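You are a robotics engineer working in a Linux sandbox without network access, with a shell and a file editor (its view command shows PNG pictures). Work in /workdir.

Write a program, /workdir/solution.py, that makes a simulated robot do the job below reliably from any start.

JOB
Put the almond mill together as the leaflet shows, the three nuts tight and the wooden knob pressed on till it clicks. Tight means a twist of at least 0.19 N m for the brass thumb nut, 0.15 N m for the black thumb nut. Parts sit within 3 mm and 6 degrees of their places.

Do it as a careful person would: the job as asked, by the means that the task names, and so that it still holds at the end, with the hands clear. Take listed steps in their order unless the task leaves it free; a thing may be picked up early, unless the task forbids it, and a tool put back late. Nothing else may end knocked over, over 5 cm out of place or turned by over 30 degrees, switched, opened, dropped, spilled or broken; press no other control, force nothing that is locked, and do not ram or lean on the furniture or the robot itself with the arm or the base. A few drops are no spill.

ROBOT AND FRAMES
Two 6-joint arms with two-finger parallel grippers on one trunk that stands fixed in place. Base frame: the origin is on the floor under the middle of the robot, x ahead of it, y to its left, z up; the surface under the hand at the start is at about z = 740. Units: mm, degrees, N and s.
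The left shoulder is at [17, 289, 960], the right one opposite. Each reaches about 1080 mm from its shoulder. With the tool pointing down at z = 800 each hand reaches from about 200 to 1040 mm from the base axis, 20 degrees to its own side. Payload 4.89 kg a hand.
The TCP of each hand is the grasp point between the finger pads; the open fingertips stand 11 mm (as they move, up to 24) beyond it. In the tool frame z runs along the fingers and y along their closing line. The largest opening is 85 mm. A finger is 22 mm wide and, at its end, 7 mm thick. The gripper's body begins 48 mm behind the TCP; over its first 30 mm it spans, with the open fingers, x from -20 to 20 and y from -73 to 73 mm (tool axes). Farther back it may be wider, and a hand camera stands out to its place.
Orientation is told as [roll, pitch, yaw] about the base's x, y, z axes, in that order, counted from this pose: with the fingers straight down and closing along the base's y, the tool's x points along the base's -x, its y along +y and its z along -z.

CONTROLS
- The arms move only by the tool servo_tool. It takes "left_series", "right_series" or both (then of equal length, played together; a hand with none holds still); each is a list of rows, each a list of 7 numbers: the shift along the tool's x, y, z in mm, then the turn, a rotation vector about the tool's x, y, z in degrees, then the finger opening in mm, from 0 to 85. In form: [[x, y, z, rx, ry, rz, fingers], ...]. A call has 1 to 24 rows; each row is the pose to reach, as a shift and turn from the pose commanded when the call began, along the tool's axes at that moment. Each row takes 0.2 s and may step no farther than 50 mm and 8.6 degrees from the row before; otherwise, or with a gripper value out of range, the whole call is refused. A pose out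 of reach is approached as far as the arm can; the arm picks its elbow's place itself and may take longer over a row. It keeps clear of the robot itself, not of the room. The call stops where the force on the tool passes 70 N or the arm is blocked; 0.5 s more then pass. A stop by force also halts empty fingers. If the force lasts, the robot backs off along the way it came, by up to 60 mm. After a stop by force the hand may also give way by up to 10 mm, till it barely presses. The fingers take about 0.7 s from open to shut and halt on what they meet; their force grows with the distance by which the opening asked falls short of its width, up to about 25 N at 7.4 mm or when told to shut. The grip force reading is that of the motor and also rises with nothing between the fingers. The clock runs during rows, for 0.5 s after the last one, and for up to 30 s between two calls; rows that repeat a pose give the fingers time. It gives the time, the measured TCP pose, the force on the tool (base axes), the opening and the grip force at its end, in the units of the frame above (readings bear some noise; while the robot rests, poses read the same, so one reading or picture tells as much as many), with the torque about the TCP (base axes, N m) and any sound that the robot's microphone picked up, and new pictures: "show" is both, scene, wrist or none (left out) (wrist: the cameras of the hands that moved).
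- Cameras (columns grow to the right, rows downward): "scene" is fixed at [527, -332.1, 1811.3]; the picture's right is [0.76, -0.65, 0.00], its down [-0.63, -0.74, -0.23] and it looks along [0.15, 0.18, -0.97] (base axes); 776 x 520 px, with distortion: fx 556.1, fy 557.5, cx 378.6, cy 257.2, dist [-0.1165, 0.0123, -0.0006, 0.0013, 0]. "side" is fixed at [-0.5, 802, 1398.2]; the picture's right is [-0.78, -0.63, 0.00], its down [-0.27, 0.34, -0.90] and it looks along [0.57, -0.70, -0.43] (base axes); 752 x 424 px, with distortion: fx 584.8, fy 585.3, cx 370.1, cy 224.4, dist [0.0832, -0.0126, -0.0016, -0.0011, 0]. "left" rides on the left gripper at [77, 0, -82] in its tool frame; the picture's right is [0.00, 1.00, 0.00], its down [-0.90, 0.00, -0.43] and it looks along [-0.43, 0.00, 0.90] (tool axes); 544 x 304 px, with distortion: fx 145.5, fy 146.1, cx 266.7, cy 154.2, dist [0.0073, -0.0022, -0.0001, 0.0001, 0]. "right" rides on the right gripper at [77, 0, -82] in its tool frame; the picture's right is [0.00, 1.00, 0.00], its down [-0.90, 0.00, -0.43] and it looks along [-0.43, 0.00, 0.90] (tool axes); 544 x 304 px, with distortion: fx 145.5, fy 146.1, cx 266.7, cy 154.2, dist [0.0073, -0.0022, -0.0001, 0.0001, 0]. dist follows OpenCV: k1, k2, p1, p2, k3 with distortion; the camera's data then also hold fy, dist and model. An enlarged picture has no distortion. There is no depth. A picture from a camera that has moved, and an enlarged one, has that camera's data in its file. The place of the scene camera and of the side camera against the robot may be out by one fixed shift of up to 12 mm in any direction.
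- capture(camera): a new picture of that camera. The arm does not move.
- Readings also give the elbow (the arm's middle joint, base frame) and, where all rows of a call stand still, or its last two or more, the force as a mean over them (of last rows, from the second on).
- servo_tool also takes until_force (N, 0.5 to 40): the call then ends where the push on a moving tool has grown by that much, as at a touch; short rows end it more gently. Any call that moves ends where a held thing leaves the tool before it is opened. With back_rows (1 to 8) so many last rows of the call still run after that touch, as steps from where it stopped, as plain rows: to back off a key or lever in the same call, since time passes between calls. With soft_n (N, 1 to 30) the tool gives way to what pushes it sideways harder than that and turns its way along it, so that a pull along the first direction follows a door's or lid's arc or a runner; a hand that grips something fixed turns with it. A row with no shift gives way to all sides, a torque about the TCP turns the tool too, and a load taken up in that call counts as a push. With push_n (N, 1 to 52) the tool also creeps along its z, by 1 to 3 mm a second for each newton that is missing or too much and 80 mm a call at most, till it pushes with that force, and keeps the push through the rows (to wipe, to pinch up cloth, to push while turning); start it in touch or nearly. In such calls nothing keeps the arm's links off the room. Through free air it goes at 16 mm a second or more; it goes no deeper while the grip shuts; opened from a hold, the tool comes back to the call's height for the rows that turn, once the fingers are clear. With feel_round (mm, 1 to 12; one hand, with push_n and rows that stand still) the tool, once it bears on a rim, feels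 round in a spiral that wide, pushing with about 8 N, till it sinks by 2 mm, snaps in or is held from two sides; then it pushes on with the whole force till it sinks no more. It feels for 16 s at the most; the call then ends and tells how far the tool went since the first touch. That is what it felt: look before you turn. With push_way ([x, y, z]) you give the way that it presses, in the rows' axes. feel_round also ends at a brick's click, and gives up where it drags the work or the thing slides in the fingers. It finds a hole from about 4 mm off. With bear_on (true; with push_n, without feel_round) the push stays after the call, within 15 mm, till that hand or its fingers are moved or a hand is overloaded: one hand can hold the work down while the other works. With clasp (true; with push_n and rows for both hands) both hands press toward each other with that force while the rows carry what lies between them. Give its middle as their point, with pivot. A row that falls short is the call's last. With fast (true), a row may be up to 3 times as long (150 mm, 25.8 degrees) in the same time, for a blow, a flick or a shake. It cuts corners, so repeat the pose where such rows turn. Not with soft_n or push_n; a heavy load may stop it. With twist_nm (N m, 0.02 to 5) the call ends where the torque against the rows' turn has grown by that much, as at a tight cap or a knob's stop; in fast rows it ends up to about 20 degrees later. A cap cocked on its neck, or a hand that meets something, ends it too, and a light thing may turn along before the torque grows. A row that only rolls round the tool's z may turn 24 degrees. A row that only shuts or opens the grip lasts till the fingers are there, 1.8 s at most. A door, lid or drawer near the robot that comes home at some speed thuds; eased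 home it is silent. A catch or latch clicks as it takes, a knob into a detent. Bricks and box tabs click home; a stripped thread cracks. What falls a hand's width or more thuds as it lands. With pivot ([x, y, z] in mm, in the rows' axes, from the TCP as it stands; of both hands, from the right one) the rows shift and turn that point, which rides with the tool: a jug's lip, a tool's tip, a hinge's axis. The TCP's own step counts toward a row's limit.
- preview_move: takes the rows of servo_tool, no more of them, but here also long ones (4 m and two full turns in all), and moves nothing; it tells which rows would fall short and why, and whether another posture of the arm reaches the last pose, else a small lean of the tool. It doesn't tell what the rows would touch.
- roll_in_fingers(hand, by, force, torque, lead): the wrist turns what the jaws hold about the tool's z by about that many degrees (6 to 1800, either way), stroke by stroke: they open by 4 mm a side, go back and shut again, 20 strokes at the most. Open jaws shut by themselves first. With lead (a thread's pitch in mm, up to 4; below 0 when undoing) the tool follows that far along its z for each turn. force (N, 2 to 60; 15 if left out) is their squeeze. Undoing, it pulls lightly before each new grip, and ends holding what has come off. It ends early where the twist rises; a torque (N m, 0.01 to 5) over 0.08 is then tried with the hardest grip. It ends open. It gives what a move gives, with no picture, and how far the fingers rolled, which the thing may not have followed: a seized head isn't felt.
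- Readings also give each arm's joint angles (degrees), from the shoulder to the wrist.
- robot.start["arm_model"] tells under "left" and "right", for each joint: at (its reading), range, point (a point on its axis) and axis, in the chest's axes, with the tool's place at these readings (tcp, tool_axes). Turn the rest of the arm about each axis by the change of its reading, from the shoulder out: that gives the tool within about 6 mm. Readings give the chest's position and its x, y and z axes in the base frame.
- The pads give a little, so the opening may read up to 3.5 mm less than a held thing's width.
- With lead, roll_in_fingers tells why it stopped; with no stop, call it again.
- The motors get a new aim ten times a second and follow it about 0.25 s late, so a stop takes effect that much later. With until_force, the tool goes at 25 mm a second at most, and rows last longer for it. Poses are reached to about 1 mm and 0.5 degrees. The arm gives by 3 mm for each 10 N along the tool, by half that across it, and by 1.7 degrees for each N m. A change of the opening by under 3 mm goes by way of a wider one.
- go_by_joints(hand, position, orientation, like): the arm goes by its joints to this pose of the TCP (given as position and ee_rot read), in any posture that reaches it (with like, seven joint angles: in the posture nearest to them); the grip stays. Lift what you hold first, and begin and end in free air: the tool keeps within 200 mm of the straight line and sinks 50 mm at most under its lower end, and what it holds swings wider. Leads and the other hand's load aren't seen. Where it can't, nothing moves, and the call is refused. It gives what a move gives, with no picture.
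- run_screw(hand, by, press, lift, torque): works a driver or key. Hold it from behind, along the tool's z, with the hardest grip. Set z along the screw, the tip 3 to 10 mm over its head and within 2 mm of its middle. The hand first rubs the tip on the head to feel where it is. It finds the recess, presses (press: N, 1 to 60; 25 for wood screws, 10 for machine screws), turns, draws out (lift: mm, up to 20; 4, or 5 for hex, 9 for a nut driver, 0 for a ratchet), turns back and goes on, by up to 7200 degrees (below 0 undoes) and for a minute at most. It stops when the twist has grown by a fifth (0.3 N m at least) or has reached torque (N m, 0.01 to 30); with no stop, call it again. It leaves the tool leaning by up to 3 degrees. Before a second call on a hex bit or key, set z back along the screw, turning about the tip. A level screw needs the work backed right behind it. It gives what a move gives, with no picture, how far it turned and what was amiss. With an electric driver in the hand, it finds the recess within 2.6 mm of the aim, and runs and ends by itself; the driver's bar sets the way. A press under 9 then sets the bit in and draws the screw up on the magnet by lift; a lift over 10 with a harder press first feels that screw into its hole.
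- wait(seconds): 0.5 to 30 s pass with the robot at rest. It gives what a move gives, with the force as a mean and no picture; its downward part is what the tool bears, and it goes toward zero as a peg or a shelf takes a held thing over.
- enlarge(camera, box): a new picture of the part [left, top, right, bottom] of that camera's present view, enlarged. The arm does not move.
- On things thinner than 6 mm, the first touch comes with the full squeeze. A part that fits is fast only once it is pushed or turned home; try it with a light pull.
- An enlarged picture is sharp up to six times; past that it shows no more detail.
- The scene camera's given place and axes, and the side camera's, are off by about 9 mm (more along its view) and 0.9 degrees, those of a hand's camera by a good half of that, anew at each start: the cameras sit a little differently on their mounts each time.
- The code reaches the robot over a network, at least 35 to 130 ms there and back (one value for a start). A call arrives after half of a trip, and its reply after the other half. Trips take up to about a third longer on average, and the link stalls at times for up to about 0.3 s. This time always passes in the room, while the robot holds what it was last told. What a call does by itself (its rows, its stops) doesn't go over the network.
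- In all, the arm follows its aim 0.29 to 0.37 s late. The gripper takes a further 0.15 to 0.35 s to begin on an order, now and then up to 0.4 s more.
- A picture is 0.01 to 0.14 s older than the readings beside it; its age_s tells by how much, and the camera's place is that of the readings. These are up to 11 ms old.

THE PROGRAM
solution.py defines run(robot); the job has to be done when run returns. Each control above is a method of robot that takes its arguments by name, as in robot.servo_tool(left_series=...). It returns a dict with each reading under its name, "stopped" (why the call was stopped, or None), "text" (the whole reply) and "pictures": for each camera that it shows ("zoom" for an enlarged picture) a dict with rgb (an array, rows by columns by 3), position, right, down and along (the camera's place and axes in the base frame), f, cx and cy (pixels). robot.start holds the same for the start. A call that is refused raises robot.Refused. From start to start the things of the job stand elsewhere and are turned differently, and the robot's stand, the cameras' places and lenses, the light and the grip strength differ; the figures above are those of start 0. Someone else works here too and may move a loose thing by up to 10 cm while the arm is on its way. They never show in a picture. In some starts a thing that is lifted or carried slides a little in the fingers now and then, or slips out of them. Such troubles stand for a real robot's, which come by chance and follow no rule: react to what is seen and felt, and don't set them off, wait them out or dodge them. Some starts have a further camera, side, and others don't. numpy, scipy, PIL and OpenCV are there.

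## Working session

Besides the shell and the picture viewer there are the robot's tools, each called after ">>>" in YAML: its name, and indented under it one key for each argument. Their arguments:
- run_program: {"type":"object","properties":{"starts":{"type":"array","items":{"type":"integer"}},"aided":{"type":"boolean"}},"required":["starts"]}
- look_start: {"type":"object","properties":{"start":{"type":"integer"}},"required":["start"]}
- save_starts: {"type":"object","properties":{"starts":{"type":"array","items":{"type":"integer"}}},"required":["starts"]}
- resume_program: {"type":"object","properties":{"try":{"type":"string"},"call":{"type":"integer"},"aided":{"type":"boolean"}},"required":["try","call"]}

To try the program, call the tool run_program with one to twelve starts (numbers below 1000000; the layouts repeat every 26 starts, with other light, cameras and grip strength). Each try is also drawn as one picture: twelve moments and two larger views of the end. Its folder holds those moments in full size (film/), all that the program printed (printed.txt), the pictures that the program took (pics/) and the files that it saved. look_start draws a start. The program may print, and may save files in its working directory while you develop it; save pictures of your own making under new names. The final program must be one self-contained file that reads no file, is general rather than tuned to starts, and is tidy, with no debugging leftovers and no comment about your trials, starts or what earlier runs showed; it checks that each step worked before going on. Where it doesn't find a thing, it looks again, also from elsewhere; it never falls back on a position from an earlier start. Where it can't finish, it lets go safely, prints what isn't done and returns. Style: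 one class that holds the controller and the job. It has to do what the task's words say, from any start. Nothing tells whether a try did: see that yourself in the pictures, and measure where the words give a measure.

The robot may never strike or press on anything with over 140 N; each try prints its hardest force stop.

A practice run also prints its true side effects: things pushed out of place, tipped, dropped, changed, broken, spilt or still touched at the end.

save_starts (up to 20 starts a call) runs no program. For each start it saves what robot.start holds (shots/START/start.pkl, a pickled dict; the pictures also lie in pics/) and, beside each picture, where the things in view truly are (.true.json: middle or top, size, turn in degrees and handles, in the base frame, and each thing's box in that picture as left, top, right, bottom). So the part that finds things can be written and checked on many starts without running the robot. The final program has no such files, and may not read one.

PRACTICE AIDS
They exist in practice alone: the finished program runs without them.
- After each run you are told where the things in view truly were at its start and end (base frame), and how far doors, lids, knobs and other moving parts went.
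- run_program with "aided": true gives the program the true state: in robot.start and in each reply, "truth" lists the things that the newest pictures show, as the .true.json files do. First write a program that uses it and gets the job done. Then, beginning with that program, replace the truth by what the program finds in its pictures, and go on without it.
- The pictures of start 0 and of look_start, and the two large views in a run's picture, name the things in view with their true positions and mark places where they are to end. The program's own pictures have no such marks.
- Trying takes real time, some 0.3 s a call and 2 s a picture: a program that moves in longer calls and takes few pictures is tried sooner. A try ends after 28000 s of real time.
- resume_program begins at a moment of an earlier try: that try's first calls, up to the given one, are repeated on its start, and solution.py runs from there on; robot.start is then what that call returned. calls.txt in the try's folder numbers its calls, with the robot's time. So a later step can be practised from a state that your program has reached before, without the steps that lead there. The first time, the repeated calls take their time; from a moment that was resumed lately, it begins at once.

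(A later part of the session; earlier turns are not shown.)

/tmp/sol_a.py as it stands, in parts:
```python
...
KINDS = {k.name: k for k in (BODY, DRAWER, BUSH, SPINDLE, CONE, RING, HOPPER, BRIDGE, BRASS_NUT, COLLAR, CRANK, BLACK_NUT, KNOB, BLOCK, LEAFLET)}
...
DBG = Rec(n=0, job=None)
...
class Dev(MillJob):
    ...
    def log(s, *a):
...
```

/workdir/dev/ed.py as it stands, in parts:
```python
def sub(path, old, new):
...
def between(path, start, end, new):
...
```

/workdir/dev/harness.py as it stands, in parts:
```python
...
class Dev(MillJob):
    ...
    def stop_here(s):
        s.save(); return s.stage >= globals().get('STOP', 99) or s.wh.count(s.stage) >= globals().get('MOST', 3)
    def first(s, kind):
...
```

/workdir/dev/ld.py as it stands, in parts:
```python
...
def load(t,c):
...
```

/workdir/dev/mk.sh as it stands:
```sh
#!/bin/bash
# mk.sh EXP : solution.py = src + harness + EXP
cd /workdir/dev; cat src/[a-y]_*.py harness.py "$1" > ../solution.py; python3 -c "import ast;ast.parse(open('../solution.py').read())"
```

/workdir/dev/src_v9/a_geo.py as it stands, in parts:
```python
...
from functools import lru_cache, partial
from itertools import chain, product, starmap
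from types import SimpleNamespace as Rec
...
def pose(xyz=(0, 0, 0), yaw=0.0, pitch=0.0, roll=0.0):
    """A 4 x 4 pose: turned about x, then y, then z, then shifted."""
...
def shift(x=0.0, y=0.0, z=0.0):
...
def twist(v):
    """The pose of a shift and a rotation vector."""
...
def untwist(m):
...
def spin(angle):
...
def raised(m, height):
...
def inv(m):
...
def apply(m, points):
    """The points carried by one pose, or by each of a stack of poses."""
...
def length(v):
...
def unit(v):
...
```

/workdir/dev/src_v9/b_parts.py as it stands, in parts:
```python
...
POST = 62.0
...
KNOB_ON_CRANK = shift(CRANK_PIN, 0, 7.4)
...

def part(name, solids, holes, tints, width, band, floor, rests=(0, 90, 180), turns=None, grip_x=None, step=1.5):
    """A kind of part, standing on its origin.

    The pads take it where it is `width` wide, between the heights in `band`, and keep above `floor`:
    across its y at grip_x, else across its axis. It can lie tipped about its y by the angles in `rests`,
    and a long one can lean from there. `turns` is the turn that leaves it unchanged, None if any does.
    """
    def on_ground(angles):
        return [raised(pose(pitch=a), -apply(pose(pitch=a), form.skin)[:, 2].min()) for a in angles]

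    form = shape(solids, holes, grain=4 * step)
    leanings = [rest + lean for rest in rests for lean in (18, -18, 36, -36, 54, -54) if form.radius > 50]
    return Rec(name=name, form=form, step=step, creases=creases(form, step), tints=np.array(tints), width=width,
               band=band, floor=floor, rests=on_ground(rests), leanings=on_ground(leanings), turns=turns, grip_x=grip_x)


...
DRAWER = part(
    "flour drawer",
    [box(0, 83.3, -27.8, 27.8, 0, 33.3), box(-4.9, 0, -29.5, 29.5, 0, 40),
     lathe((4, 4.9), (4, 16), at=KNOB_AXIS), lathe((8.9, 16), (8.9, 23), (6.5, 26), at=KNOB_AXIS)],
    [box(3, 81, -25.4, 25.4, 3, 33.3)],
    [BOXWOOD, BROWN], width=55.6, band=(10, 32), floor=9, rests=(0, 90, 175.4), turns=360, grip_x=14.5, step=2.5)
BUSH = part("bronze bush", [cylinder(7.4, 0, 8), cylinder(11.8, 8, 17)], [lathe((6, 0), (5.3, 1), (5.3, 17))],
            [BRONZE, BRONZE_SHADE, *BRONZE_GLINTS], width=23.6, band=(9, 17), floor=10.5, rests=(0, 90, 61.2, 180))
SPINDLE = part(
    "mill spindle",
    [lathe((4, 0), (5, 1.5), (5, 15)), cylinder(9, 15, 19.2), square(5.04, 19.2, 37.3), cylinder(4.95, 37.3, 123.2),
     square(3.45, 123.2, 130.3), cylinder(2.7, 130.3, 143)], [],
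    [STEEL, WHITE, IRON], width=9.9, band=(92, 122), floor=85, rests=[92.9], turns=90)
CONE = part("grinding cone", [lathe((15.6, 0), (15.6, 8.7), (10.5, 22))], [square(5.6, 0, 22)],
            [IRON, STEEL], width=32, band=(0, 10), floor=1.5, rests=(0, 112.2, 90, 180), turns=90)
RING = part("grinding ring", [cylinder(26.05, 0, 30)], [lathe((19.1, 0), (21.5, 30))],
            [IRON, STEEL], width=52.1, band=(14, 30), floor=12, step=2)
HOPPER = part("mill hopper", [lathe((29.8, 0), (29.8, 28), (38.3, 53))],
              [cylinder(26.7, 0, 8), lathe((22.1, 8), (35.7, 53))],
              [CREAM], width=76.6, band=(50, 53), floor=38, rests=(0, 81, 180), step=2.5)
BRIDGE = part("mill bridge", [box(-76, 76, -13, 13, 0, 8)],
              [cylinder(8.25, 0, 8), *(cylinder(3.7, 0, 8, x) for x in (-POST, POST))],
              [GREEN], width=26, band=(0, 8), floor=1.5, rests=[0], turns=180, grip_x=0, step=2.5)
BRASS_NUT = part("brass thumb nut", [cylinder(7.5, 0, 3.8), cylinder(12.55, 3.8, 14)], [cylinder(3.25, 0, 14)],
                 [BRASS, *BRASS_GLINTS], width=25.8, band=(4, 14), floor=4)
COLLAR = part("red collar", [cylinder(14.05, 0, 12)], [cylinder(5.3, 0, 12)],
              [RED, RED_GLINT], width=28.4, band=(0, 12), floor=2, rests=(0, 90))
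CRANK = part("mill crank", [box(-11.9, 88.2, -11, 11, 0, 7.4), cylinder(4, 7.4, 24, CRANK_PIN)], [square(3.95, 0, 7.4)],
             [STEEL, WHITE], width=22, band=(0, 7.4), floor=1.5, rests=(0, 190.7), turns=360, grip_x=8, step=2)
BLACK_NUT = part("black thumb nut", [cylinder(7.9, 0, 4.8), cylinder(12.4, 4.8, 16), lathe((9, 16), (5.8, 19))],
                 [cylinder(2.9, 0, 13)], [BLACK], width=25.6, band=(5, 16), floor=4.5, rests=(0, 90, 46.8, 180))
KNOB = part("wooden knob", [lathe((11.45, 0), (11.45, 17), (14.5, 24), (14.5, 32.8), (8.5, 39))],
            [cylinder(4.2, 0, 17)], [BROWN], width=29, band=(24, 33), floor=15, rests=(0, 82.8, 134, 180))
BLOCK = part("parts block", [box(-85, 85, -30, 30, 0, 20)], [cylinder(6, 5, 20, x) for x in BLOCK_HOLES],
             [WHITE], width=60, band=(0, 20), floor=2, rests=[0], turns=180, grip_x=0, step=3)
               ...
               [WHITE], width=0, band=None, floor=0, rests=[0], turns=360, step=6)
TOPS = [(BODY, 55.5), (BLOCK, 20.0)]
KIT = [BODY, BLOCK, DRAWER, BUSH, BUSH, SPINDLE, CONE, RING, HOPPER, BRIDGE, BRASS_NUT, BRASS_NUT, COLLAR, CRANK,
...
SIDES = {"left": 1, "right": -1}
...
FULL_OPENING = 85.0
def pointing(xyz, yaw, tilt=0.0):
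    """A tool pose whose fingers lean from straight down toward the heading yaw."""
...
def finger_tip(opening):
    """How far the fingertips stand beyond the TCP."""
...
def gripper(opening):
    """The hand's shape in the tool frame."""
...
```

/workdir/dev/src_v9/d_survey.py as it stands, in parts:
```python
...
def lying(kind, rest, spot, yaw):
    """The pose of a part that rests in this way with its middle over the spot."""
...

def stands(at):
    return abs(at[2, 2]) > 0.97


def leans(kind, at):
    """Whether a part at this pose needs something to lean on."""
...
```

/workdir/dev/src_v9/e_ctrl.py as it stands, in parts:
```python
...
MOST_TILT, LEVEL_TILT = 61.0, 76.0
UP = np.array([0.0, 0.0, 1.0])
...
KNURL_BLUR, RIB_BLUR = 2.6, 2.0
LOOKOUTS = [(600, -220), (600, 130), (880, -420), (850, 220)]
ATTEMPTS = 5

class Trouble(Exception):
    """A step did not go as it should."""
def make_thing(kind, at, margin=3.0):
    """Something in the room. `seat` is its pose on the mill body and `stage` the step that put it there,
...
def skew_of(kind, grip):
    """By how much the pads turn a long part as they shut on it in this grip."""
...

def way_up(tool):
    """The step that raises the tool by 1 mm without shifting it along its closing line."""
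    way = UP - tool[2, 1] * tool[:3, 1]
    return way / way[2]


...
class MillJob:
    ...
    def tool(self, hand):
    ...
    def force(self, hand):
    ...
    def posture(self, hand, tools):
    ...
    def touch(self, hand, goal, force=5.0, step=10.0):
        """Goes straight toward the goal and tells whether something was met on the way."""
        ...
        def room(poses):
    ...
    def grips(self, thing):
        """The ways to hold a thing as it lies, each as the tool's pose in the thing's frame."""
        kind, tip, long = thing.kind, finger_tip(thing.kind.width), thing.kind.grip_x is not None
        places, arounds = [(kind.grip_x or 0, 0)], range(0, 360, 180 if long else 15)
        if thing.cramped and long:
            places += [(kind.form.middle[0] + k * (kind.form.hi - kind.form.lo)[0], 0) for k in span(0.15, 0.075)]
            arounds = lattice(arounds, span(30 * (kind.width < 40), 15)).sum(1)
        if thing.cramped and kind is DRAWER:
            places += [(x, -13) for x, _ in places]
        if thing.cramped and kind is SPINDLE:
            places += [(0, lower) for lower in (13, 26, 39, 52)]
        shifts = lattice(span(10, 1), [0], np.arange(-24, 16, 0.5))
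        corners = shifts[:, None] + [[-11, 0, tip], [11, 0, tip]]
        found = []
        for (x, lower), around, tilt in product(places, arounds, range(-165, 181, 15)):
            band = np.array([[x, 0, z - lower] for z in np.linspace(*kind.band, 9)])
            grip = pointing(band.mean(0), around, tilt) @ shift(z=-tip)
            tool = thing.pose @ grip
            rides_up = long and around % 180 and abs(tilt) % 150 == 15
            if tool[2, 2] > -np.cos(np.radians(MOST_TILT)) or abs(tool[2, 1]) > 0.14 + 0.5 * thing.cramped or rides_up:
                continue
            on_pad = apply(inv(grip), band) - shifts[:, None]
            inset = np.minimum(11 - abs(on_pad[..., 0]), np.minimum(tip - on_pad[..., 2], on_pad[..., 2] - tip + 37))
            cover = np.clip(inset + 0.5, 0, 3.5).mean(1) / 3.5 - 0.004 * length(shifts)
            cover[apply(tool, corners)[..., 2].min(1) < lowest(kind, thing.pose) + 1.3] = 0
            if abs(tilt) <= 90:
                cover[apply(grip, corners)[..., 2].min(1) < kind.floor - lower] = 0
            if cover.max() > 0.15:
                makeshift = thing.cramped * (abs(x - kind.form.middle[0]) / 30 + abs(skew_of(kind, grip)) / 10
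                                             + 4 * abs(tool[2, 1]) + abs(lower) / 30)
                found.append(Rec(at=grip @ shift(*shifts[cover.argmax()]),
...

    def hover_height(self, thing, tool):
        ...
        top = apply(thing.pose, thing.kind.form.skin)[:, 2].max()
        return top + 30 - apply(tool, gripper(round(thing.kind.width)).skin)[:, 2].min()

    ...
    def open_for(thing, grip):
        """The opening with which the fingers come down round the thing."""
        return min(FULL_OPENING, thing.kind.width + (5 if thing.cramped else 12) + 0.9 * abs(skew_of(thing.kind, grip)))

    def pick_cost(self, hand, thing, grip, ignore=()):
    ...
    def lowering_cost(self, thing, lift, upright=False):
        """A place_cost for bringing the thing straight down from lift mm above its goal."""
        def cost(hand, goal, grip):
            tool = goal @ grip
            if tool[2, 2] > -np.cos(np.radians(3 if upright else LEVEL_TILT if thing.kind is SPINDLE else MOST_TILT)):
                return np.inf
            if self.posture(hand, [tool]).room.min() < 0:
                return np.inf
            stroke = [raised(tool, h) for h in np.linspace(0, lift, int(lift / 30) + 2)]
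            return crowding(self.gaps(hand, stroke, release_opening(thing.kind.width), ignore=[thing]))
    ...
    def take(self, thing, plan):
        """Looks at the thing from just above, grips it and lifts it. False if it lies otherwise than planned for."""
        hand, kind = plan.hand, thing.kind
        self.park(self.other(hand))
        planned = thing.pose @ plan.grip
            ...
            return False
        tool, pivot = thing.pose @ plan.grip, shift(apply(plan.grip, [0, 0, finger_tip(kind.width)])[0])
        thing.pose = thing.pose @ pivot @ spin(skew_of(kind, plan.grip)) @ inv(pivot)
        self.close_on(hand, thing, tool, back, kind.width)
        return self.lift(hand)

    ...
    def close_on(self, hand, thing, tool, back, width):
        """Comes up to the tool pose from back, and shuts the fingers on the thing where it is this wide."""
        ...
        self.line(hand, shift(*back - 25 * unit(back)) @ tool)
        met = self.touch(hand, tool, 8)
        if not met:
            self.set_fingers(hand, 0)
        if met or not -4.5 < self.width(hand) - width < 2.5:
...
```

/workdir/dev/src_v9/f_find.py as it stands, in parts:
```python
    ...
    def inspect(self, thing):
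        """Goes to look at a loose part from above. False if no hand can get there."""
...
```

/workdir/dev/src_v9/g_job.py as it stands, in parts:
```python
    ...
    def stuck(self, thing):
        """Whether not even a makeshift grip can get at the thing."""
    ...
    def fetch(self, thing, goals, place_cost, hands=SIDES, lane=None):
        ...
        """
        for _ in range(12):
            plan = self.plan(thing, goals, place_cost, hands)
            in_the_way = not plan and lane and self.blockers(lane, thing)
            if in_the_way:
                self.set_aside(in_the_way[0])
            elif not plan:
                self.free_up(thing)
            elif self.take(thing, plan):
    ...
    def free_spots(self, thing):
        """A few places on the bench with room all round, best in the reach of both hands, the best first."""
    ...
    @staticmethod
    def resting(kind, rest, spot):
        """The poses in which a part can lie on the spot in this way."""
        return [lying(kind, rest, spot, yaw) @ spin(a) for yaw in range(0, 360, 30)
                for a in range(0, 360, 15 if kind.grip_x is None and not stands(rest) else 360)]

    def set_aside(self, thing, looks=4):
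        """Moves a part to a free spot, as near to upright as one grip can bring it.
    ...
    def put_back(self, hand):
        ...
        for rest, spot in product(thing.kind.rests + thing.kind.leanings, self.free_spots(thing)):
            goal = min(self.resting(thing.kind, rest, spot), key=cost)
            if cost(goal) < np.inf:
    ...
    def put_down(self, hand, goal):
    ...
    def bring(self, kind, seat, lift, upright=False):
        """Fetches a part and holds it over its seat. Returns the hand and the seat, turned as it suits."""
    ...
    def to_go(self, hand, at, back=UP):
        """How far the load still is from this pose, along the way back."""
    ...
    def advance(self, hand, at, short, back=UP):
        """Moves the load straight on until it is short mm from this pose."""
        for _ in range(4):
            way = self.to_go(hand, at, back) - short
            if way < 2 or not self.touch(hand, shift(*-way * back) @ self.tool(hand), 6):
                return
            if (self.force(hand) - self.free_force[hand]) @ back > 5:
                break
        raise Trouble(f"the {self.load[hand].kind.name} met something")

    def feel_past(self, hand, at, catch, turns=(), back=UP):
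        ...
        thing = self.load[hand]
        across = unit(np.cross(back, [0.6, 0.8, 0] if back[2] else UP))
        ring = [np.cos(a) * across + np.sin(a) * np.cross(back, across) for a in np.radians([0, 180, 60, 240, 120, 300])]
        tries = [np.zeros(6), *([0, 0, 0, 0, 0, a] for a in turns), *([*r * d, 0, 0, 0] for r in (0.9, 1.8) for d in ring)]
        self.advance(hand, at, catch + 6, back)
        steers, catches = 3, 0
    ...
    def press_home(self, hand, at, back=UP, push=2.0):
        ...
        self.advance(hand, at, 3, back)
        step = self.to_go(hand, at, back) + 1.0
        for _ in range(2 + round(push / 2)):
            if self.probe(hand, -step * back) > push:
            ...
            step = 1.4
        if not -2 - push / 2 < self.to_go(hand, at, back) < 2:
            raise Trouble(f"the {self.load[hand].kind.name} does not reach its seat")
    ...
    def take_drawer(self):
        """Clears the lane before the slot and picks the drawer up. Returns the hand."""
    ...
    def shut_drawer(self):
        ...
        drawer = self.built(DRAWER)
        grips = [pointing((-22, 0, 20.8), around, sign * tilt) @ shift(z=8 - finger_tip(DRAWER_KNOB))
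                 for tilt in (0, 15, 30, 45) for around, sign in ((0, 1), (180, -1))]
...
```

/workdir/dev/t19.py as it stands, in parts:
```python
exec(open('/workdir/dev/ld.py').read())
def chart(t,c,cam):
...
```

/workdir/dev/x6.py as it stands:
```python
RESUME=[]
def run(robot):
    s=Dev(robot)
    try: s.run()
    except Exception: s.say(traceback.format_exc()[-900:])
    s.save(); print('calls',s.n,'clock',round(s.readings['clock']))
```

```bash
cd /workdir/dev; cat ed.py; cat > t20.py <<'E'
"every part in every rest: does the planner get it to its seat?"
exec(open('/workdir/dev/ld.py').read())
SE={DRAWER.name:None,BUSH.name:(shift(z=47.5),33),SPINDLE.name:(shift(z=49.5),40),CONE.name:(shift(z=68.7),149),RING.name:(shift(z=55.5),162),HOPPER.name:(shift(z=77.5),140),BRIDGE.name:(shift(z=144),74),
BRASS_NUT.name:(shift(POST,0,152),36),COLLAR.name:(shift(z=161),57),CRANK.name:(pose((0,0,173),-128),45),BLACK_NUT.name:(shift(z=180.4),37),KNOB.name:(pose((0,0,173),-35)@KNOB_ON_CRANK,42)}
for name in SE:
  if len(sys.argv)>1 and not any(a in name for a in sys.argv[1:]): continue
  kind=KINDS[name]
  for k,rest in enumerate(kind.rests):
    if k==0 and kind is not SPINDLE: continue
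    for spot,yaw in (((560,-430,740),20),((800,150,740),200)):
        s=load('036_start209',100); DBG.job=None; s.things=[s.body]; s.strangers=[]; s.load=dict.fromkeys(SIDES); hist=[]
        th=make_thing(kind,lying(kind,rest,spot,yaw)); th.rough=False; s.things.append(th)
        def take(t,p):
            hist.append(f"{np.degrees(np.arccos(np.clip(t.pose[2,2],-1,1))):.0f}/{p.hand[0]}{np.degrees(np.arccos(-(t.pose@p.grip)[2,2])):.0f}{'c' if t.cramped else ''}"); return True
        def put(h,g): th.pose,th.cramped,th.rough=g,False,True
        def insp(t): t.rough=False; return True
        def shove(t): hist.append('shove'); raise Trouble('shove')
        s.take,s.put_down,s.inspect,s.shove=take,put,insp,shove; s.hold_over=lambda *a:None; t0=time.time()
        try:
            if kind is DRAWER: s.take_drawer()
            else: s.bring(kind,*SE[name],upright=kind in (BRASS_NUT,BLACK_NUT) if False else kind is BRASS_NUT or kind is BLACK_NUT)
            r='ok'
        except Trouble as e: r='FAIL '+str(e)
        print(name,k,r,' '.join(hist),f'{time.time()-t0:.0f}s',flush=True)
E
export OMP_NUM_THREADS=1; (timeout 500 python3 t20.py drawer bush spindle cone ring > /tmp/a.txt 2>&1 &) ; timeout 200 python3 t20.py nut collar crank knob; cat /tmp/a.txt
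```

```text
def sub(path, old, new):
    s = open(path).read()
    assert s.count(old) == 1, (path, old, s.count(old))
    open(path, 'w').write(s.replace(old, new))
def between(path, start, end, new):
    s = open(path).read()
    a = s.index(start); b = s.index(end, a) if end else len(s)
    open(path, 'w').write(s[:a] + new + s[b:])
A,B,C,D,E,F,G=('/workdir/dev/src/'+n+'.py' for n in 'a_geo b_parts c_vision d_survey e_ctrl f_find g_job'.split());H='/workdir/dev/harness.py'
brass thumb nut 1 ok 90/r30 0/r0 1s
brass thumb nut 1 ok 90/l30 0/r0 1s
brass thumb nut 2 ok 180/r60 90/r30 0/r0 16s
brass thumb nut 2 ok 180/l60 90/l30 0/r0 16s
red collar 1 ok 90/r30 0s
red collar 1 ok 90/l30 0s
mill crank 1 FAIL no way to take the mill crank 169/r4 169/r4 169/r4 169/r4 169/r4 169/r4 169/r4 169/r4 169/r4 169/r4 169/r4 169/r4 12s
mill crank 1 FAIL no way to take the mill crank 169/l4 169/l4 169/l4 169/l4 169/l4 169/l4 169/l4 169/l4 169/l4 169/l4 169/l4 169/l4 15s
black thumb nut 1 ok 90/r30 0/l0 1s
black thumb nut 1 ok 90/l30 0/l0 1s
black thumb nut 2 ok 47/r47 0s
black thumb nut 2 ok 47/l47 0s
black thumb nut 3 ok 180/r60 90/r30 0/l0 15s
black thumb nut 3 ok 180/l60 90/l30 0/l0 17s
wooden knob 1 ok 83/r23 0s
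wooden knob 1 ok 83/l23 0s
wooden knob 2 ok 134/r1 83/l23 1s
wooden knob 2 ok 134/l1 83/l23 2s
wooden knob 3 ok 180/r60 83/r23 13s
wooden knob 3 ok 180/l60 83/l23 13s
flour drawer 1 ok 90/r45 1s
flour drawer 1 ok 90/l30 1s
flour drawer 2 ok 175/r25 90/l30 2s
flour drawer 2 ok 175/l25 90/l30 2s
bronze bush 1 ok 90/r30 0s
bronze bush 1 ok 90/l30 0s
bronze bush 2 ok 61/r1 0s
bronze bush 2 ok 61/l1 1s
bronze bush 3 ok 180/r60 90/r30 16s
bronze bush 3 ok 180/l60 90/l30 16s
mill spindle 0 ok 93/r18 0s
mill spindle 0 ok 93/l18 0s
grinding cone 1 ok 112/r52 0s
grinding cone 1 ok 112/l52 0s
grinding cone 2 ok 90/r30 0s
grinding cone 2 ok 90/l30 0s
grinding cone 3 ok 180/r15 112/l7 112/l7 112/l7 112/l7 112/r52 17s
```

```bash
cd /workdir/dev; cat /tmp/a.txt | tail -8; ps aux | grep "t20" | head -3; diff -rq src src_v9; grep -h "left the fingers" ../runs/0[23]*/printed.txt | sed 's/.*: the //' | sort | uniq -c
```

```text
grinding cone 2 ok 90/r30 0s
grinding cone 2 ok 90/l30 0s
grinding cone 3 ok 180/r15 112/l7 112/l7 112/l7 112/l7 112/r52 17s
grinding cone 3 FAIL no way to take the grinding cone 180/l15 112/l7 112/l7 112/l7 112/l7 112/r7 112/l8 180/l0 180/l0 180/l0 180/l0 180/l0 176s
grinding ring 1 ok 90/r30 0s
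grinding ring 1 ok 90/l30 0s
grinding ring 2 ok 180/r30 90/l30 10s
grinding ring 2 ok 180/l30 90/l30 11s
agent    13504  0.0  0.0   4320  2668 ?        S    13:04   0:00 grep t20
      1 T mill bridge the mill bridge left the fingers
      1 T mill hopper the mill hopper left the fingers
      4 T wooden knob the wooden knob left the fingers
      4 brass thumb nut left the fingers
      2 bronze bush left the fingers
      3 flour drawer left the fingers
      2 grinding cone left the fingers
      1 grinding ring left the fingers
      2 mill bridge left the fingers
      1 mill crank left the fingers
      1 mill hopper left the fingers
      3 mill spindle left the fingers
      1 red collar left the fingers
      1 wooden knob left the fingers
```

```bash
cd /workdir/dev; export OMP_NUM_THREADS=1; grep -m2 "until_force" ../runs/036_start51/calls.txt | cut -c1-600; cat > t21.py <<'E'
exec(open('/workdir/dev/ld.py').read())
import re
E=[]
for d in sorted(glob.glob('/workdir/runs/036_*')):
    t=os.path.basename(d); e=[]
    for l in open(d+'/log.txt'):
        if 'take/close_on/touch' in l and 'stopped' not in l:
            c=int(l.split()[0]); a=load(t,c-1); b=load(t,c+1); hand='left' if ' L [' in l else 'right'
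            if b.load[hand] is None: continue
            th=b.load[hand]; k=[i for i,x in enumerate(b.things) if x is th][0]
            # height of the part as held against as it lay
            e.append(((b.tool(hand)@th.held)[2,3]-a.things[k].pose[2,3], (b.tool(hand)-load(t,c).tool(hand))[2,3]))
    print(t,np.array(e)[:,0].round(1))
E
grep "^167 \|^187 " ../runs/036_start51/calls.txt | cut -c1-900
```

```text
167 380.3 s servo_tool
187 431.1 s servo_tool
```

```bash
cd /workdir/dev; export OMP_NUM_THREADS=1; cat > t21.py <<'E'
exec(open('/workdir/dev/ld.py').read())
for d in sorted(glob.glob('/workdir/runs/036_*')):
    t=os.path.basename(d); e=[]
    for l in open(d+'/log.txt'):
        if 'close_on/touch' in l and 'take' in l and 'stopped' not in l and len(e)<12:
            c=int(l.split()[0]); a=load(t,c); hand='left' if ' L [' in l else 'right'; tool=a.tool(hand)
            th=min((x for x in a.things if x.seat is None and x.kind is not BLOCK),key=lambda x:length(apply(x.pose,x.kind.form.middle)[:2]-tool[:2,3]))
            g=min((th.pose@g.at for g in a.grips(th)),key=lambda g:length(untwist(inv(g)@tool)),default=None)
            if g is not None and length(untwist(inv(g)@tool))<6: e.append((tool-g)[2,3])
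    print(t,np.array(e).round(1))
E
python3 t21.py
```

```text
036_start208 [ 0.6 -0.6  1.1  0.6  0.  -0.4 -0.2  0.7  1.  -0.5  0.3  0.2]
036_start209 [-0.6 -0.6 -0.2  1.1 -0.1 -0.3  0.3  0.2  0.4 -0.4 -0.   1. ]
036_start210 [ 0.2 -1.3  0.3 -0.6 -0.5  0.2 -1.2 -0.1 -0.2 -1.4 -0.3  0.3]
036_start212 [-0.2  0.6 -0.9 -1.1  0.6  1.  -0.2 -0.7  0.5 -0.3  0.3  0.4]
036_start213 [-1.7 -1.3  2.1  0.3  1.4 -0.4  0.5 -0.1 -0.8  0.8 -0.8 -0.3]
036_start215 [-0.5 -1.  -2.1 -0.5  0.1 -0.9  0.3  0.5 -1.  -1.   0.1 -1.2]
036_start50 [-0.3 -0.7 -0.3 -0.1  0.1  1.1  0.4  0.3  0.7  0.6  0.2 -1.6]
036_start51 [-1.1 -0.5  0.2  1.9  0. ]
```

```bash
cd /workdir/dev; python3 - <<'E'
from ed import *
# lookouts
sub(E,"LOOKOUTS = [(600, -220), (600, 130), (880, -420), (850, 220)]\nATTEMPTS = 5","LOOKOUTS = [(620, -220), (420, -330), (420, 130), (880, -420), (850, 220), (620, 130)]\nATTEMPTS = 6")
# hopper neck
sub(B,'BRIDGE = part(','HOPPER_NECK = Rec(width=59.6, band=(0, 14), floor=0)\nBRIDGE = part(')
sub(B,'TOPS = [','CRANK_TOPPLING = [raised(pose(pitch=a), -apply(pose(pitch=a), CRANK.form.skin)[:, 2].min()) for a in (60, 66, 72)]\nTOPS = [')
sub(E,'def way_up(tool):','''def handle(thing):
    """Where the pads take a thing as it lies: the hopper by its neck if its rim is on the bench."""
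    return HOPPER_NECK if thing.kind is HOPPER and thing.pose[2, 2] < -0.9 else thing.kind


def way_up(tool):''')
sub(E,"""        kind, tip, long = thing.kind, finger_tip(thing.kind.width), thing.kind.grip_x is not None
""","""        kind, zone = thing.kind, handle(thing)
        tip, long = finger_tip(zone.width), kind.grip_x is not None
""")
sub(E,"np.linspace(*kind.band, 9)","np.linspace(*zone.band, 9)")
sub(E,"< kind.floor - lower]","< zone.floor - lower]")
sub(E,"gripper(round(thing.kind.width)).skin)[:, 2].min()","gripper(round(handle(thing).width)).skin)[:, 2].min()")
sub(E,"""        return min(FULL_OPENING, thing.kind.width + (5 if thing.cramped else 12) + 0.9 * abs(skew_of(thing.kind, grip)))""",
"""        play = (5 if thing.cramped else 12) + 0.9 * abs(skew_of(thing.kind, grip))
        return min(FULL_OPENING, handle(thing).width + play)""")
sub(E,"hand, kind = plan.hand, thing.kind\n","hand, kind, width = plan.hand, thing.kind, handle(thing).width\n")
sub(E,"[0, 0, finger_tip(kind.width)])[0])","[0, 0, finger_tip(width)])[0])")
sub(E,"self.close_on(hand, thing, tool, back, kind.width)","self.close_on(hand, thing, tool, back, width)")
sub(E,"""            tool = goal @ grip
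            if tool[2, 2] > -np.cos(np.radians(3 if upright else LEVEL_TILT if thing.kind is SPINDLE else MOST_TILT)):
                return np.inf
            if self.posture(hand, [tool]).room.min() < 0:
                return np.inf
""","""            tool, on_end = goal @ grip, thing.kind is SPINDLE or thing.kind is CRANK and 0 < goal[2, 2] < 0.55
            most_tilt = 3 if upright else LEVEL_TILT if on_end else MOST_TILT
            if tool[2, 2] > -np.cos(np.radians(most_tilt)) or self.posture(hand, [tool]).room.min() < 0:
                return np.inf
""")
sub(E,"""        met = self.touch(hand, tool, 8)
        if not met:
""","""        met = self.touch(hand, tool, 8) or (self.tool(hand) - tool)[2, 3] > 1 and self.touch(hand, tool, 8)
        if not met:
""")
# set aside with look-ahead
between(G,"    def set_aside(self","    def shove(",'''    def rightable(self, thing, at):
        """Whether the next grip could stand the thing up if it lay at this pose."""
        there = make_thing(thing.kind, at)
        return any(self.pick_cost(hand, there, grip.at, [thing]) < np.inf
                   for grip, hand in product(self.grips(there), SIDES) if grip.at[2, 2] < -np.cos(np.radians(MOST_TILT)))

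    def plan_aside(self, thing):
        """The plan that brings a part to a free spot upright, else ready to be stood up, else any way round."""
        def fresh(at):
            return stands(at) or all(at[:3, 2] @ old[:3, 2] < 0.8 for old in [*thing.tried, thing.pose])

        def goal_sets():
            for rest, spot in product(kind.rests[:1] + toppling, spots):
                yield [at for ways in self.resting(kind, rest, spot) if fresh(ways[0]) for at in ways]
            for choosy, rest, spot in product((True, False), kind.rests[1:], spots):
                yield [at for ways in self.resting(kind, rest, spot)
                       if (self.rightable(thing, ways[0]) if choosy else fresh(ways[0])) for at in ways]

        kind, spots = thing.kind, self.free_spots(thing)
        toppling = CRANK_TOPPLING * bool(kind is CRANK and thing.pose[2, 2] < -0.8)
        plans = (self.plan(thing, goals, self.lowering_cost(thing, 50)) for goals in goal_sets() if goals)
        return next(filter(None, plans), None)

    def set_aside(self, thing, looks=4):
        """Moves a part to a free spot, as near to upright as one grip can bring it.

        It stays where it is if this many close looks all find it otherwise than planned for.
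        """
        if self.stuck(thing) and thing.rough:
            self.inspect(thing)
        for _ in range(looks):
            plan = self.plan_aside(thing)
            if plan is None:
                return self.shove(thing)
            if self.take(thing, plan):
                thing.tried.append(thing.pose)
                self.put_down(plan.hand, plan.goal)
                if leans(thing.kind, plan.goal):
                    raise Trouble(f"the {thing.kind.name} had to be tipped over and must be found anew")
                return

''')
between(G,"    def resting(kind","    def rightable",'''    def resting(kind, rest, spot):
        """For each heading, the poses in which a part can lie on the spot in this way."""
        rolls = range(0, 360, 15 if kind.grip_x is None and not stands(rest) else 360)
        return [[lying(kind, rest, spot, yaw) @ spin(a) for a in rolls] for yaw in range(0, 360, 30)]

''')
sub(G,"goal = min(self.resting(thing.kind, rest, spot), key=cost)","goal = min(chain(*self.resting(thing.kind, rest, spot)), key=cost)")
sub(A,"from itertools import chain, product, starmap","from itertools import chain, product")
# advance / press_home / feel_past
sub(G,"""        for _ in range(4):
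            way = self.to_go(hand, at, back) - short
            if way < 2 or not self.touch(hand, shift(*-way * back) @ self.tool(hand), 6):
                return
            if (self.force(hand) - self.free_force[hand]) @ back > 5:
                break
""","""        for _ in range(12):
            way = self.to_go(hand, at, back) - short
            if way < 2 or not self.touch(hand, shift(*-way * back) @ self.tool(hand), 6):
                return
            if (self.force(hand) - self.free_force[hand]) @ back > 5 and self.to_go(hand, at, back) - short > 2:
                break
""")
sub(G,"""        across = unit(np.cross(back, [0.6, 0.8, 0] if back[2] else UP))
""","""        across = unit(np.cross(back, self.tool(hand)[:3, 1]))
""")
sub(G,"""        tries = [np.zeros(6), *([0, 0, 0, 0, 0, a] for a in turns), *([*r * d, 0, 0, 0] for r in (0.9, 1.8) for d in ring)]
""","""        # The spindle's tip is far from the pads, so a swing too small to see moves it a long way.
        swings = [r * across for r in (2.5, -2.5, 5, -5, 7.5, -7.5) if thing.kind is SPINDLE]
        tries = [np.zeros(6), *([0, 0, 0, 0, 0, a] for a in turns),
                 *([*d, 0, 0, 0] for d in swings + [r * d for r in (0.9, 1.8) for d in ring])]
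""")
sub(G,"""        step = self.to_go(hand, at, back) + 1.0
""","""        step = min(self.to_go(hand, at, back), 3.5) + 1.0
""")
sub(G,"if not -2 - push / 2 < self.to_go(hand, at, back) < 2:","if not -2 - push / 2 < self.to_go(hand, at, back) < 4.5:")
sub(G,"pointing((-22, 0, 20.8)","pointing((-25, 0, 20.8)")
sub(H,"globals().get('MOST', 3)","globals().get('MOST', 6)")
E
./mk.sh x6.py; export OMP_NUM_THREADS=1; sed -i "s/for spot,yaw in .*/for spot,yaw in (((560,-430,740),20),((800,150,740),200),((500,100,740),100)):/" t20.py; (timeout 280 python3 t20.py hopper crank knob > /tmp/a.txt 2>&1 &) ; timeout 280 python3 t20.py cone ring bush; cat /tmp/a.txt
```

```text
bronze bush 1 ok 90/r30 1s
bronze bush 1 ok 90/l30 0s
bronze bush 1 ok 90/r30 1s
bronze bush 2 ok 61/r1 0s
bronze bush 2 ok 61/l1 1s
bronze bush 2 ok 61/r1 0s
bronze bush 3 ok 180/r60 90/r30 15s
bronze bush 3 ok 180/l60 90/l30 15s
bronze bush 3 ok 180/l60 90/l30 23s
grinding cone 1 ok 112/r52 0s
grinding cone 1 ok 112/l52 0s
grinding cone 1 ok 112/l52 0s
grinding cone 2 ok 90/r30 0s
grinding cone 2 ok 90/l30 0s
grinding cone 2 ok 90/l30 0s
grinding cone 3 FAIL no way to take the grinding cone 180/r15 112/l7 112/l7 112/l7 112/l7 112/l7 112/l7 112/l7 112/l7 112/l7 112/l7 112/l7 37s
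grinding cone 3 FAIL no way to take the grinding cone 180/l15 112/l7 112/l7 112/l7 112/l7 112/l7 112/l7 112/l7 112/l7 112/l7 112/l7 112/l7 40s
grinding cone 3 FAIL no way to take the grinding cone 180/l15 112/l7 112/l7 112/l7 112/l7 112/l7 112/l7 112/l7 112/l7 112/l7 112/l7 112/l7 43s
grinding ring 1 ok 90/r30 0s
grinding ring 1 ok 90/l30 0s
grinding ring 1 ok 90/l30 0s
grinding ring 2 ok 180/r30 90/l30 12s
grinding ring 2 ok 180/l30 90/l30 11s
grinding ring 2 ok 180/l30 90/l30 15s
mill hopper 1 ok 81/r51 1s
mill hopper 1 ok 81/l51 1s
mill hopper 1 ok 81/l51 1s
mill hopper 2 ok 180/r45 81/r21 12s
mill hopper 2 ok 180/r45 81/l51 13s
mill hopper 2 ok 180/l45 81/l51 19s
mill crank 1 FAIL the mill crank had to be tipped over and must be found anew 169/r56 2s
mill crank 1 FAIL the mill crank had to be tipped over and must be found anew 169/l56 2s
mill crank 1 FAIL the mill crank had to be tipped over and must be found anew 169/l56 3s
wooden knob 1 ok 83/r23 0s
wooden knob 1 ok 83/l23 0s
wooden knob 1 ok 83/l23 0s
wooden knob 2 ok 134/r1 83/l23 3s
wooden knob 2 ok 134/l1 83/l23 3s
wooden knob 2 ok 134/l1 83/l23 4s
wooden knob 3 ok 180/r60 83/r23 14s
wooden knob 3 ok 180/l60 83/l23 15s
wooden knob 3 ok 180/r60 83/l23 20s
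```

```bash
cd /workdir/dev; export OMP_NUM_THREADS=1; cat > t22.py <<'E'
exec(open('/workdir/dev/ld.py').read())
s=load('036_start209',100); DBG.job=None; s.things=[s.body]; s.strangers=[]; s.load=dict.fromkeys(SIDES)
th=make_thing(CONE,lying(CONE,CONE.rests[3],(560,-430,740),20)); s.things.append(th)
sp=s.free_spots(th); print(sp)
for r in (1,2): print([s.rightable(th,w[0]) for w in s.resting(CONE,CONE.rests[r],sp[0])])
p=s.plan_aside(th); th.pose=p.goal; print(untwist(p.goal), p.goal[:3,2])
for g in s.grips(th):
    print(round(np.degrees(np.arccos(-g.at[2,2]))), round(np.degrees(np.arccos(-(th.pose@g.at)[2,2]))), g.at[:3,3], round(g.cost,2), [round(s.pick_cost(h,th,g.at),1) for h in SIDES], [round(s.pick_cost(h,th,g.at,[th]),1) for h in SIDES])
E
python3 t22.py
```

```text
[array([ 505.  , -350.  ,  740.22]), array([555.  ,  25.  , 740.22]), array([ 405.  , -375.  ,  740.22]), array([655.  ,  25.  , 740.22])]
[True, False, True, True, True, True, True, False, True, True, True, True]
[True, True, True, True, True, True, True, True, True, True, True, True]
[ 515.18 -350.    758.25   29.27 -109.25  -19.67] [-0.93  0.   -0.38]
105 7 [16.11  9.3   0.02] 0.42 [np.float64(0.6), np.float64(0.5)] [np.float64(0.1), np.float64(0.0)]
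105 7 [16.11  9.3   0.02] 0.42 [np.float64(0.6), inf] [np.float64(0.1), inf]
120 8 [13.69  7.91 -4.13] 0.46 [inf, np.float64(0.5)] [inf, np.float64(0.0)]
120 8 [13.69  7.91 -4.13] 0.46 [inf, inf] [inf, inf]
135 23 [10.57  6.1  -7.2 ] 1.29 [inf, inf] [inf, inf]
135 23 [10.57  6.1  -7.2 ] 1.29 [inf, np.float64(0.7)] [inf, np.float64(0.2)]
90 22 [17.98 10.38 13.  ] 1.61 [np.float64(0.8), np.float64(0.7)] [np.float64(0.3), np.float64(0.2)]
90 22 [17.98 10.38 13.  ] 1.61 [np.float64(0.8), np.float64(1.7)] [np.float64(0.3), np.float64(1.2)]
150 38 [ 7.04  4.06 -9.08] 2.13 [inf, inf] [inf, inf]
150 38 [ 7.04  4.06 -9.08] 2.13 [inf, np.float64(0.9)] [inf, np.float64(0.4)]
75 37 [16.41  9.47 18.36] 2.51 [inf, inf] [inf, inf]
75 37 [16.41  9.47 18.36] 2.51 [inf, inf] [inf, inf]
165 53 [  3.53   2.04 -10.22] 2.97 [inf, np.float64(1.1)] [inf, np.float64(0.5)]
165 53 [  3.53   2.04 -10.22] 2.97 [inf, inf] [inf, inf]
60 52 [14.79  8.54 22.94] 3.65 [inf, inf] [inf, inf]
60 52 [14.79  8.54 22.94] 3.65 [np.float64(1.4), inf] [np.float64(0.9), inf]
```

```bash
cd /workdir/dev; python3 - <<'E'
from ed import *
between(B,'CRANK_TOPPLING','TOPS = [','')
sub(B,'''rests=(0, 90, 180), turns=None, grip_x=None, step=1.5):''','''rests=(0, 90, 180), topples=(), turns=None, grip_x=None,
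         step=1.5):''')
sub(B,'''    and a long one can lean from there. `turns` is the turn that leaves it unchanged, None if any does.''',
'''    and a long one can lean from there. From the angles in `topples` it falls upright by itself.
    `turns` is the turn that leaves it unchanged, None if any does.''')
sub(B,'''leanings=on_ground(leanings), turns=turns, grip_x=grip_x)''','''leanings=on_ground(leanings),
               topples=on_ground(topples), turns=turns, grip_x=grip_x)''')
sub(B,"rests=(0, 112.2, 90, 180), turns=90)","rests=(0, 112.2, 90, 180), topples=(15, 30),\n            turns=90)")
sub(B,"rests=(0, 190.7), turns=360, grip_x=8, step=2)","rests=(0, 190.7), topples=(60, 66, 72),\n             turns=360, grip_x=8, step=2)")
sub(D,'def stands(at):','''def toppled(kind, at):
    """Where a part comes to stand that falls upright from this pose, over its lowest point."""
    points = apply(at, kind.form.skin)
    foot = points[points[:, 2].argmin()]
    turn = unit(np.cross(at[:3, 2], [0, 0, 1])) * np.degrees(np.arccos(min(at[2, 2], 1)))
    return shift(*foot) @ twist([0, 0, 0, *turn]) @ shift(*-foot) @ at


def stands(at):''')
sub(G,"product(kind.rests[:1] + toppling, spots)","product(kind.rests[:1] + kind.topples, spots)")
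sub(G,"""        toppling = CRANK_TOPPLING * bool(kind is CRANK and thing.pose[2, 2] < -0.8)
""","")
sub(G,"""                if leans(thing.kind, plan.goal):
                    raise Trouble(f"the {thing.kind.name} had to be tipped over and must be found anew")
""","""                if leans(thing.kind, plan.goal):
                    thing.pose = toppled(thing.kind, plan.goal)
""")
E
./mk.sh x6.py; export OMP_NUM_THREADS=1; (timeout 280 python3 t20.py crank nut drawer > /tmp/a.txt 2>&1 &) ; timeout 280 python3 t20.py cone spindle collar; sleep 20; cat /tmp/a.txt
```

```text
mill spindle 0 ok 93/r18 0s
mill spindle 0 ok 93/l18 0s
mill spindle 0 ok 93/r18 0s
grinding cone 1 ok 112/r52 0s
grinding cone 1 ok 112/l52 0s
grinding cone 1 ok 112/l52 0s
grinding cone 2 ok 90/r30 0s
grinding cone 2 ok 90/l30 0s
grinding cone 2 ok 90/l30 0s
grinding cone 3 ok 180/r15 112/l52 0/l0 37s
grinding cone 3 ok 180/l15 112/l37 0/l0 34s
grinding cone 3 ok 180/l15 112/l37 0/l0 49s
red collar 1 ok 90/r30 0s
red collar 1 ok 90/l30 0s
red collar 1 ok 90/l30 0s
flour drawer 1 ok 90/r45 1s
flour drawer 1 ok 90/l30 0s
flour drawer 1 ok 90/l30 1s
flour drawer 2 ok 175/r25 90/l30 3s
flour drawer 2 ok 175/l25 90/l30 3s
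flour drawer 2 ok 175/l25 90/l30 3s
brass thumb nut 1 ok 90/r30 0/r0 1s
brass thumb nut 1 ok 90/l30 0/r0 2s
brass thumb nut 1 ok 90/l30 0/r0 1s
brass thumb nut 2 ok 180/r60 90/r30 0/r0 15s
brass thumb nut 2 ok 180/l60 90/l30 0/r0 17s
brass thumb nut 2 ok 180/r60 90/l30 0/r0 21s
mill crank 1 ok 169/r56 0/r0 2s
mill crank 1 ok 169/l56 0/l0 2s
mill crank 1 ok 169/l56 0/r0 2s
black thumb nut 1 ok 90/r30 0/l0 1s
black thumb nut 1 ok 90/l30 0/l0 1s
black thumb nut 1 ok 90/l30 0/l0 1s
black thumb nut 2 ok 47/r47 0s
black thumb nut 2 ok 47/l47 0s
black thumb nut 2 ok 47/l47 0s
black thumb nut 3 ok 180/r60 90/r30 0/l0 15s
black thumb nut 3 ok 180/l60 90/l30 0/l0 16s
/workdir/dev/t20.py:14: RuntimeWarning: invalid value encountered in arccos
  hist.append(f"{np.degrees(np.arccos(np.clip(t.pose[2,2],-1,1))):.0f}/{p.hand[0]}{np.degrees(np.arccos(-(t.pose@p.grip)[2,2])):.0f}{'c' if t.cramped else ''}"); return True
black thumb nut 3 ok 180/l60 90/r30 0/lnan 21s
```

```bash
cd /workdir/dev; cat x10.py x11.py; grep -n "^21[89] \|^220 \|^survey" ../runs/036_start209/log.txt | cut -c1-100 | head -5; grep -n "^18[234] " ../runs/036_start51/log.txt | cut -c1-100
```

```text
RESUME=[('030_start94',152),('030_start120',76),('025_start61',45),('025_start63',188),('024_start35',208),('024_start36',216),('024_start39',210)]
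MORE=1
SHOVE=False
QUIET=('zzz',)
def run(robot):
    global STOP
    s=Dev(robot); STOP=s.stage+MORE; s.wh=[]
    try:
        s.withdraw(); s.survey()
        if SHOVE: s.inspect(s.first(DRAWER)); s.shove(s.first(DRAWER))
        s.run()
    except Exception: s.say(traceback.format_exc()[-900:])
    s.save(); print('calls',s.n,'clock',round(s.readings['clock']))
RESUME=[('031_start94',242),('030_start120',76),('025_start61',45),('024_start35',208),('024_start36',216),('024_start39',210)]
MORE=2
QUIET=('zzz',)
def run(robot):
    global STOP
    s=Dev(robot); STOP=s.stage+MORE; s.wh=[]
    try:
        s.run()
    except Exception: s.say(traceback.format_exc()[-900:])
    s.save(); print('calls',s.n,'clock',round(s.readings['clock']))
12:survey ['mill body'] []
420:218 t453 survey/chart_bench enlarge    
421:219 t453 survey/chart_bench enlarge    
422:survey [] []
423:220 t470 <lambda>/stack/lower_onto/bring/fetch/free_up/inspect/travel   R [789.2, -279.0, 882.6]
338:182 t394 survey/chart_bench enlarge    
339:183 t394 survey/chart_bench enlarge    
341:184 t416 <lambda>/stack/lower_onto/bring/fetch/take/travel   L [481.4, -43.0, 815.5] [-0.1, 17.9
```

```bash
cd /workdir/dev; sed -i "1s/.*/RESUME=[('036_start209',210),('036_start51',174)]/; s/^QUIET.*/QUIET=('  caught','  seen')/" x10.py; ./mk.sh x10.py
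```

```text
(no output)
```

>>> resume_program:
  try: "036_start209"
  call: 210

```text
start 209: the program ran to its end; ended at 638 s after 87 calls; force stops 0; side effects: none; picture: runs/037_start209/film.png
truly, at the start (base frame, mm): mill body middle [655.0, -170.0, 821.0], turned -90.0 degrees; flour drawer middle [511.0, -51.0, 760.0], turned 120.0 degrees; bronze bush middle [690.0, 179.0, 748.0], turned -34.0 degrees; mill spindle middle [669.0, 1.0, 816.0], turned -115.0 degrees; grinding cone middle [787.0, 73.0, 751.0], turned -175.0 degrees; grinding ring middle [412.0, 72.0, 755.0], turned -133.0 degrees; mill hopper middle [659.0, -320.0, 766.0], turned -76.0 degrees; mill bridge middle [474.0, -350.0, 744.0], turned 49.0 degrees; bronze bush middle [769.0, -194.0, 748.0], turned 82.0 degrees; red collar middle [590.0, -557.0, 746.0], turned -4.0 degrees; mill crank middle [532.0, -201.0, 752.0], turned 38.0 degrees; brass thumb nut middle [739.0, -386.0, 747.0], turned 20.0 degrees; brass thumb nut middle [651.0, -505.0, 747.0], turned 97.0 degrees; black thumb nut middle [561.0, 87.0, 749.0], turned 130.0 degrees; wooden knob middle [753.0, -540.0, 759.0], turned 87.0 degrees; parts block middle [690.0, 46.0, 750.0], turned -115.0 degrees
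truly, at the end (base frame, mm): mill body middle [655.0, -170.0, 821.0], turned -90.0 degrees; flour drawer middle [638.0, -170.0, 768.0], turned -90.0 degrees; bronze bush middle [690.0, 179.0, 748.0], turned -34.0 degrees; mill spindle middle [655.0, -170.0, 861.0], turned -127.0 degrees; grinding cone middle [655.0, -170.0, 820.0], turned 145.0 degrees; grinding ring middle [655.0, -170.0, 811.0], turned 47.0 degrees; mill hopper middle [655.0, -169.0, 844.0], turned -102.0 degrees; mill bridge middle [474.0, -350.0, 744.0], turned 49.0 degrees; bronze bush middle [655.0, -170.0, 796.0], turned 112.0 degrees; red collar middle [590.0, -557.0, 746.0], turned -4.0 degrees; mill crank middle [380.0, -125.0, 752.0], turned 60.0 degrees; brass thumb nut middle [739.0, -386.0, 747.0], turned 20.0 degrees; brass thumb nut middle [651.0, -505.0, 747.0], turned 97.0 degrees; black thumb nut middle [561.0, 87.0, 749.0], turned 130.0 degrees; wooden knob middle [753.0, -540.0, 759.0], turned 87.0 degrees; leaflet middle [925.0, -173.0, 873.0], turned -88.0 degrees
survey [] []
Trouble with the hopper: the mill hopper left the fingers
  at 228 <lambda>/stack/lower_onto/bring/fetch/free_up/set_aside/put_down/travel/play/check_load
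survey [] []
Trouble with the hopper: the mill hopper left the fingers
  at 262 <lambda>/stack/lower_onto/bring/fetch/take/lift/line/play/check_load
survey [] []
done the hopper 297 638
calls 297 clock 638
```

>>> resume_program:
  try: "036_start51"
  call: 174

```text
start 51: the program ran to its end; ended at 464 s after 44 calls; force stops 0; side effects: none; picture: runs/038_start51/film.png
truly, at the start (base frame, mm): mill body middle [679.0, 30.0, 821.0], turned 89.0 degrees; flour drawer middle [543.0, 10.0, 760.0], turned 161.0 degrees; bronze bush middle [791.0, 108.0, 751.0], turned -125.0 degrees; mill spindle middle [792.0, 156.0, 816.0], turned -96.0 degrees; grinding cone middle [678.0, 322.0, 751.0], turned -99.0 degrees; grinding ring middle [679.0, 185.0, 755.0], turned 68.0 degrees; mill hopper middle [754.0, -351.0, 766.0], turned 171.0 degrees; mill bridge middle [754.0, -170.0, 744.0], turned 90.0 degrees; bronze bush middle [568.0, 125.0, 748.0], turned 18.0 degrees; red collar middle [618.0, -185.0, 746.0], turned -160.0 degrees; mill crank middle [504.0, -291.0, 752.0], turned 142.0 degrees; brass thumb nut middle [624.0, -300.0, 747.0], turned -45.0 degrees; brass thumb nut middle [615.0, -460.0, 747.0], turned 30.0 degrees; black thumb nut middle [434.0, 161.0, 749.0], turned 141.0 degrees; wooden knob middle [891.0, -403.0, 759.0], turned -134.0 degrees; parts block middle [797.0, 206.0, 750.0], turned -96.0 degrees
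truly, at the end (base frame, mm): mill body middle [679.0, 30.0, 821.0], turned 89.0 degrees; flour drawer middle [695.0, 30.0, 768.0], turned 89.0 degrees; bronze bush middle [679.0, 30.0, 796.0], turned -7.0 degrees; mill spindle middle [679.0, 30.0, 861.0], turned -125.0 degrees; grinding cone middle [678.0, 322.0, 751.0], turned -99.0 degrees; grinding ring middle [679.0, 185.0, 755.0], turned 68.0 degrees; mill hopper middle [754.0, -351.0, 766.0], turned 171.0 degrees; mill bridge middle [754.0, -170.0, 744.0], turned 90.0 degrees; bronze bush middle [568.0, 125.0, 748.0], turned 18.0 degrees; red collar middle [618.0, -185.0, 746.0], turned -160.0 degrees; mill crank middle [504.0, -291.0, 752.0], turned 142.0 degrees; brass thumb nut middle [624.0, -300.0, 747.0], turned -45.0 degrees; brass thumb nut middle [615.0, -460.0, 747.0], turned 30.0 degrees; black thumb nut middle [434.0, 161.0, 749.0], turned 141.0 degrees; wooden knob middle [891.0, -403.0, 759.0], turned -134.0 degrees; parts block middle [797.0, 206.0, 750.0], turned -96.0 degrees
survey [] []
  slid mill spindle 190 [ 0.53 -0.02  8.44  0.11 -1.13  0.02] 0.81
  slid mill spindle 201 [ 2.04  0.02 -5.78  0.05 -0.22  0.01] 0.76
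done the spindle 218 463
calls 218 clock 463
```

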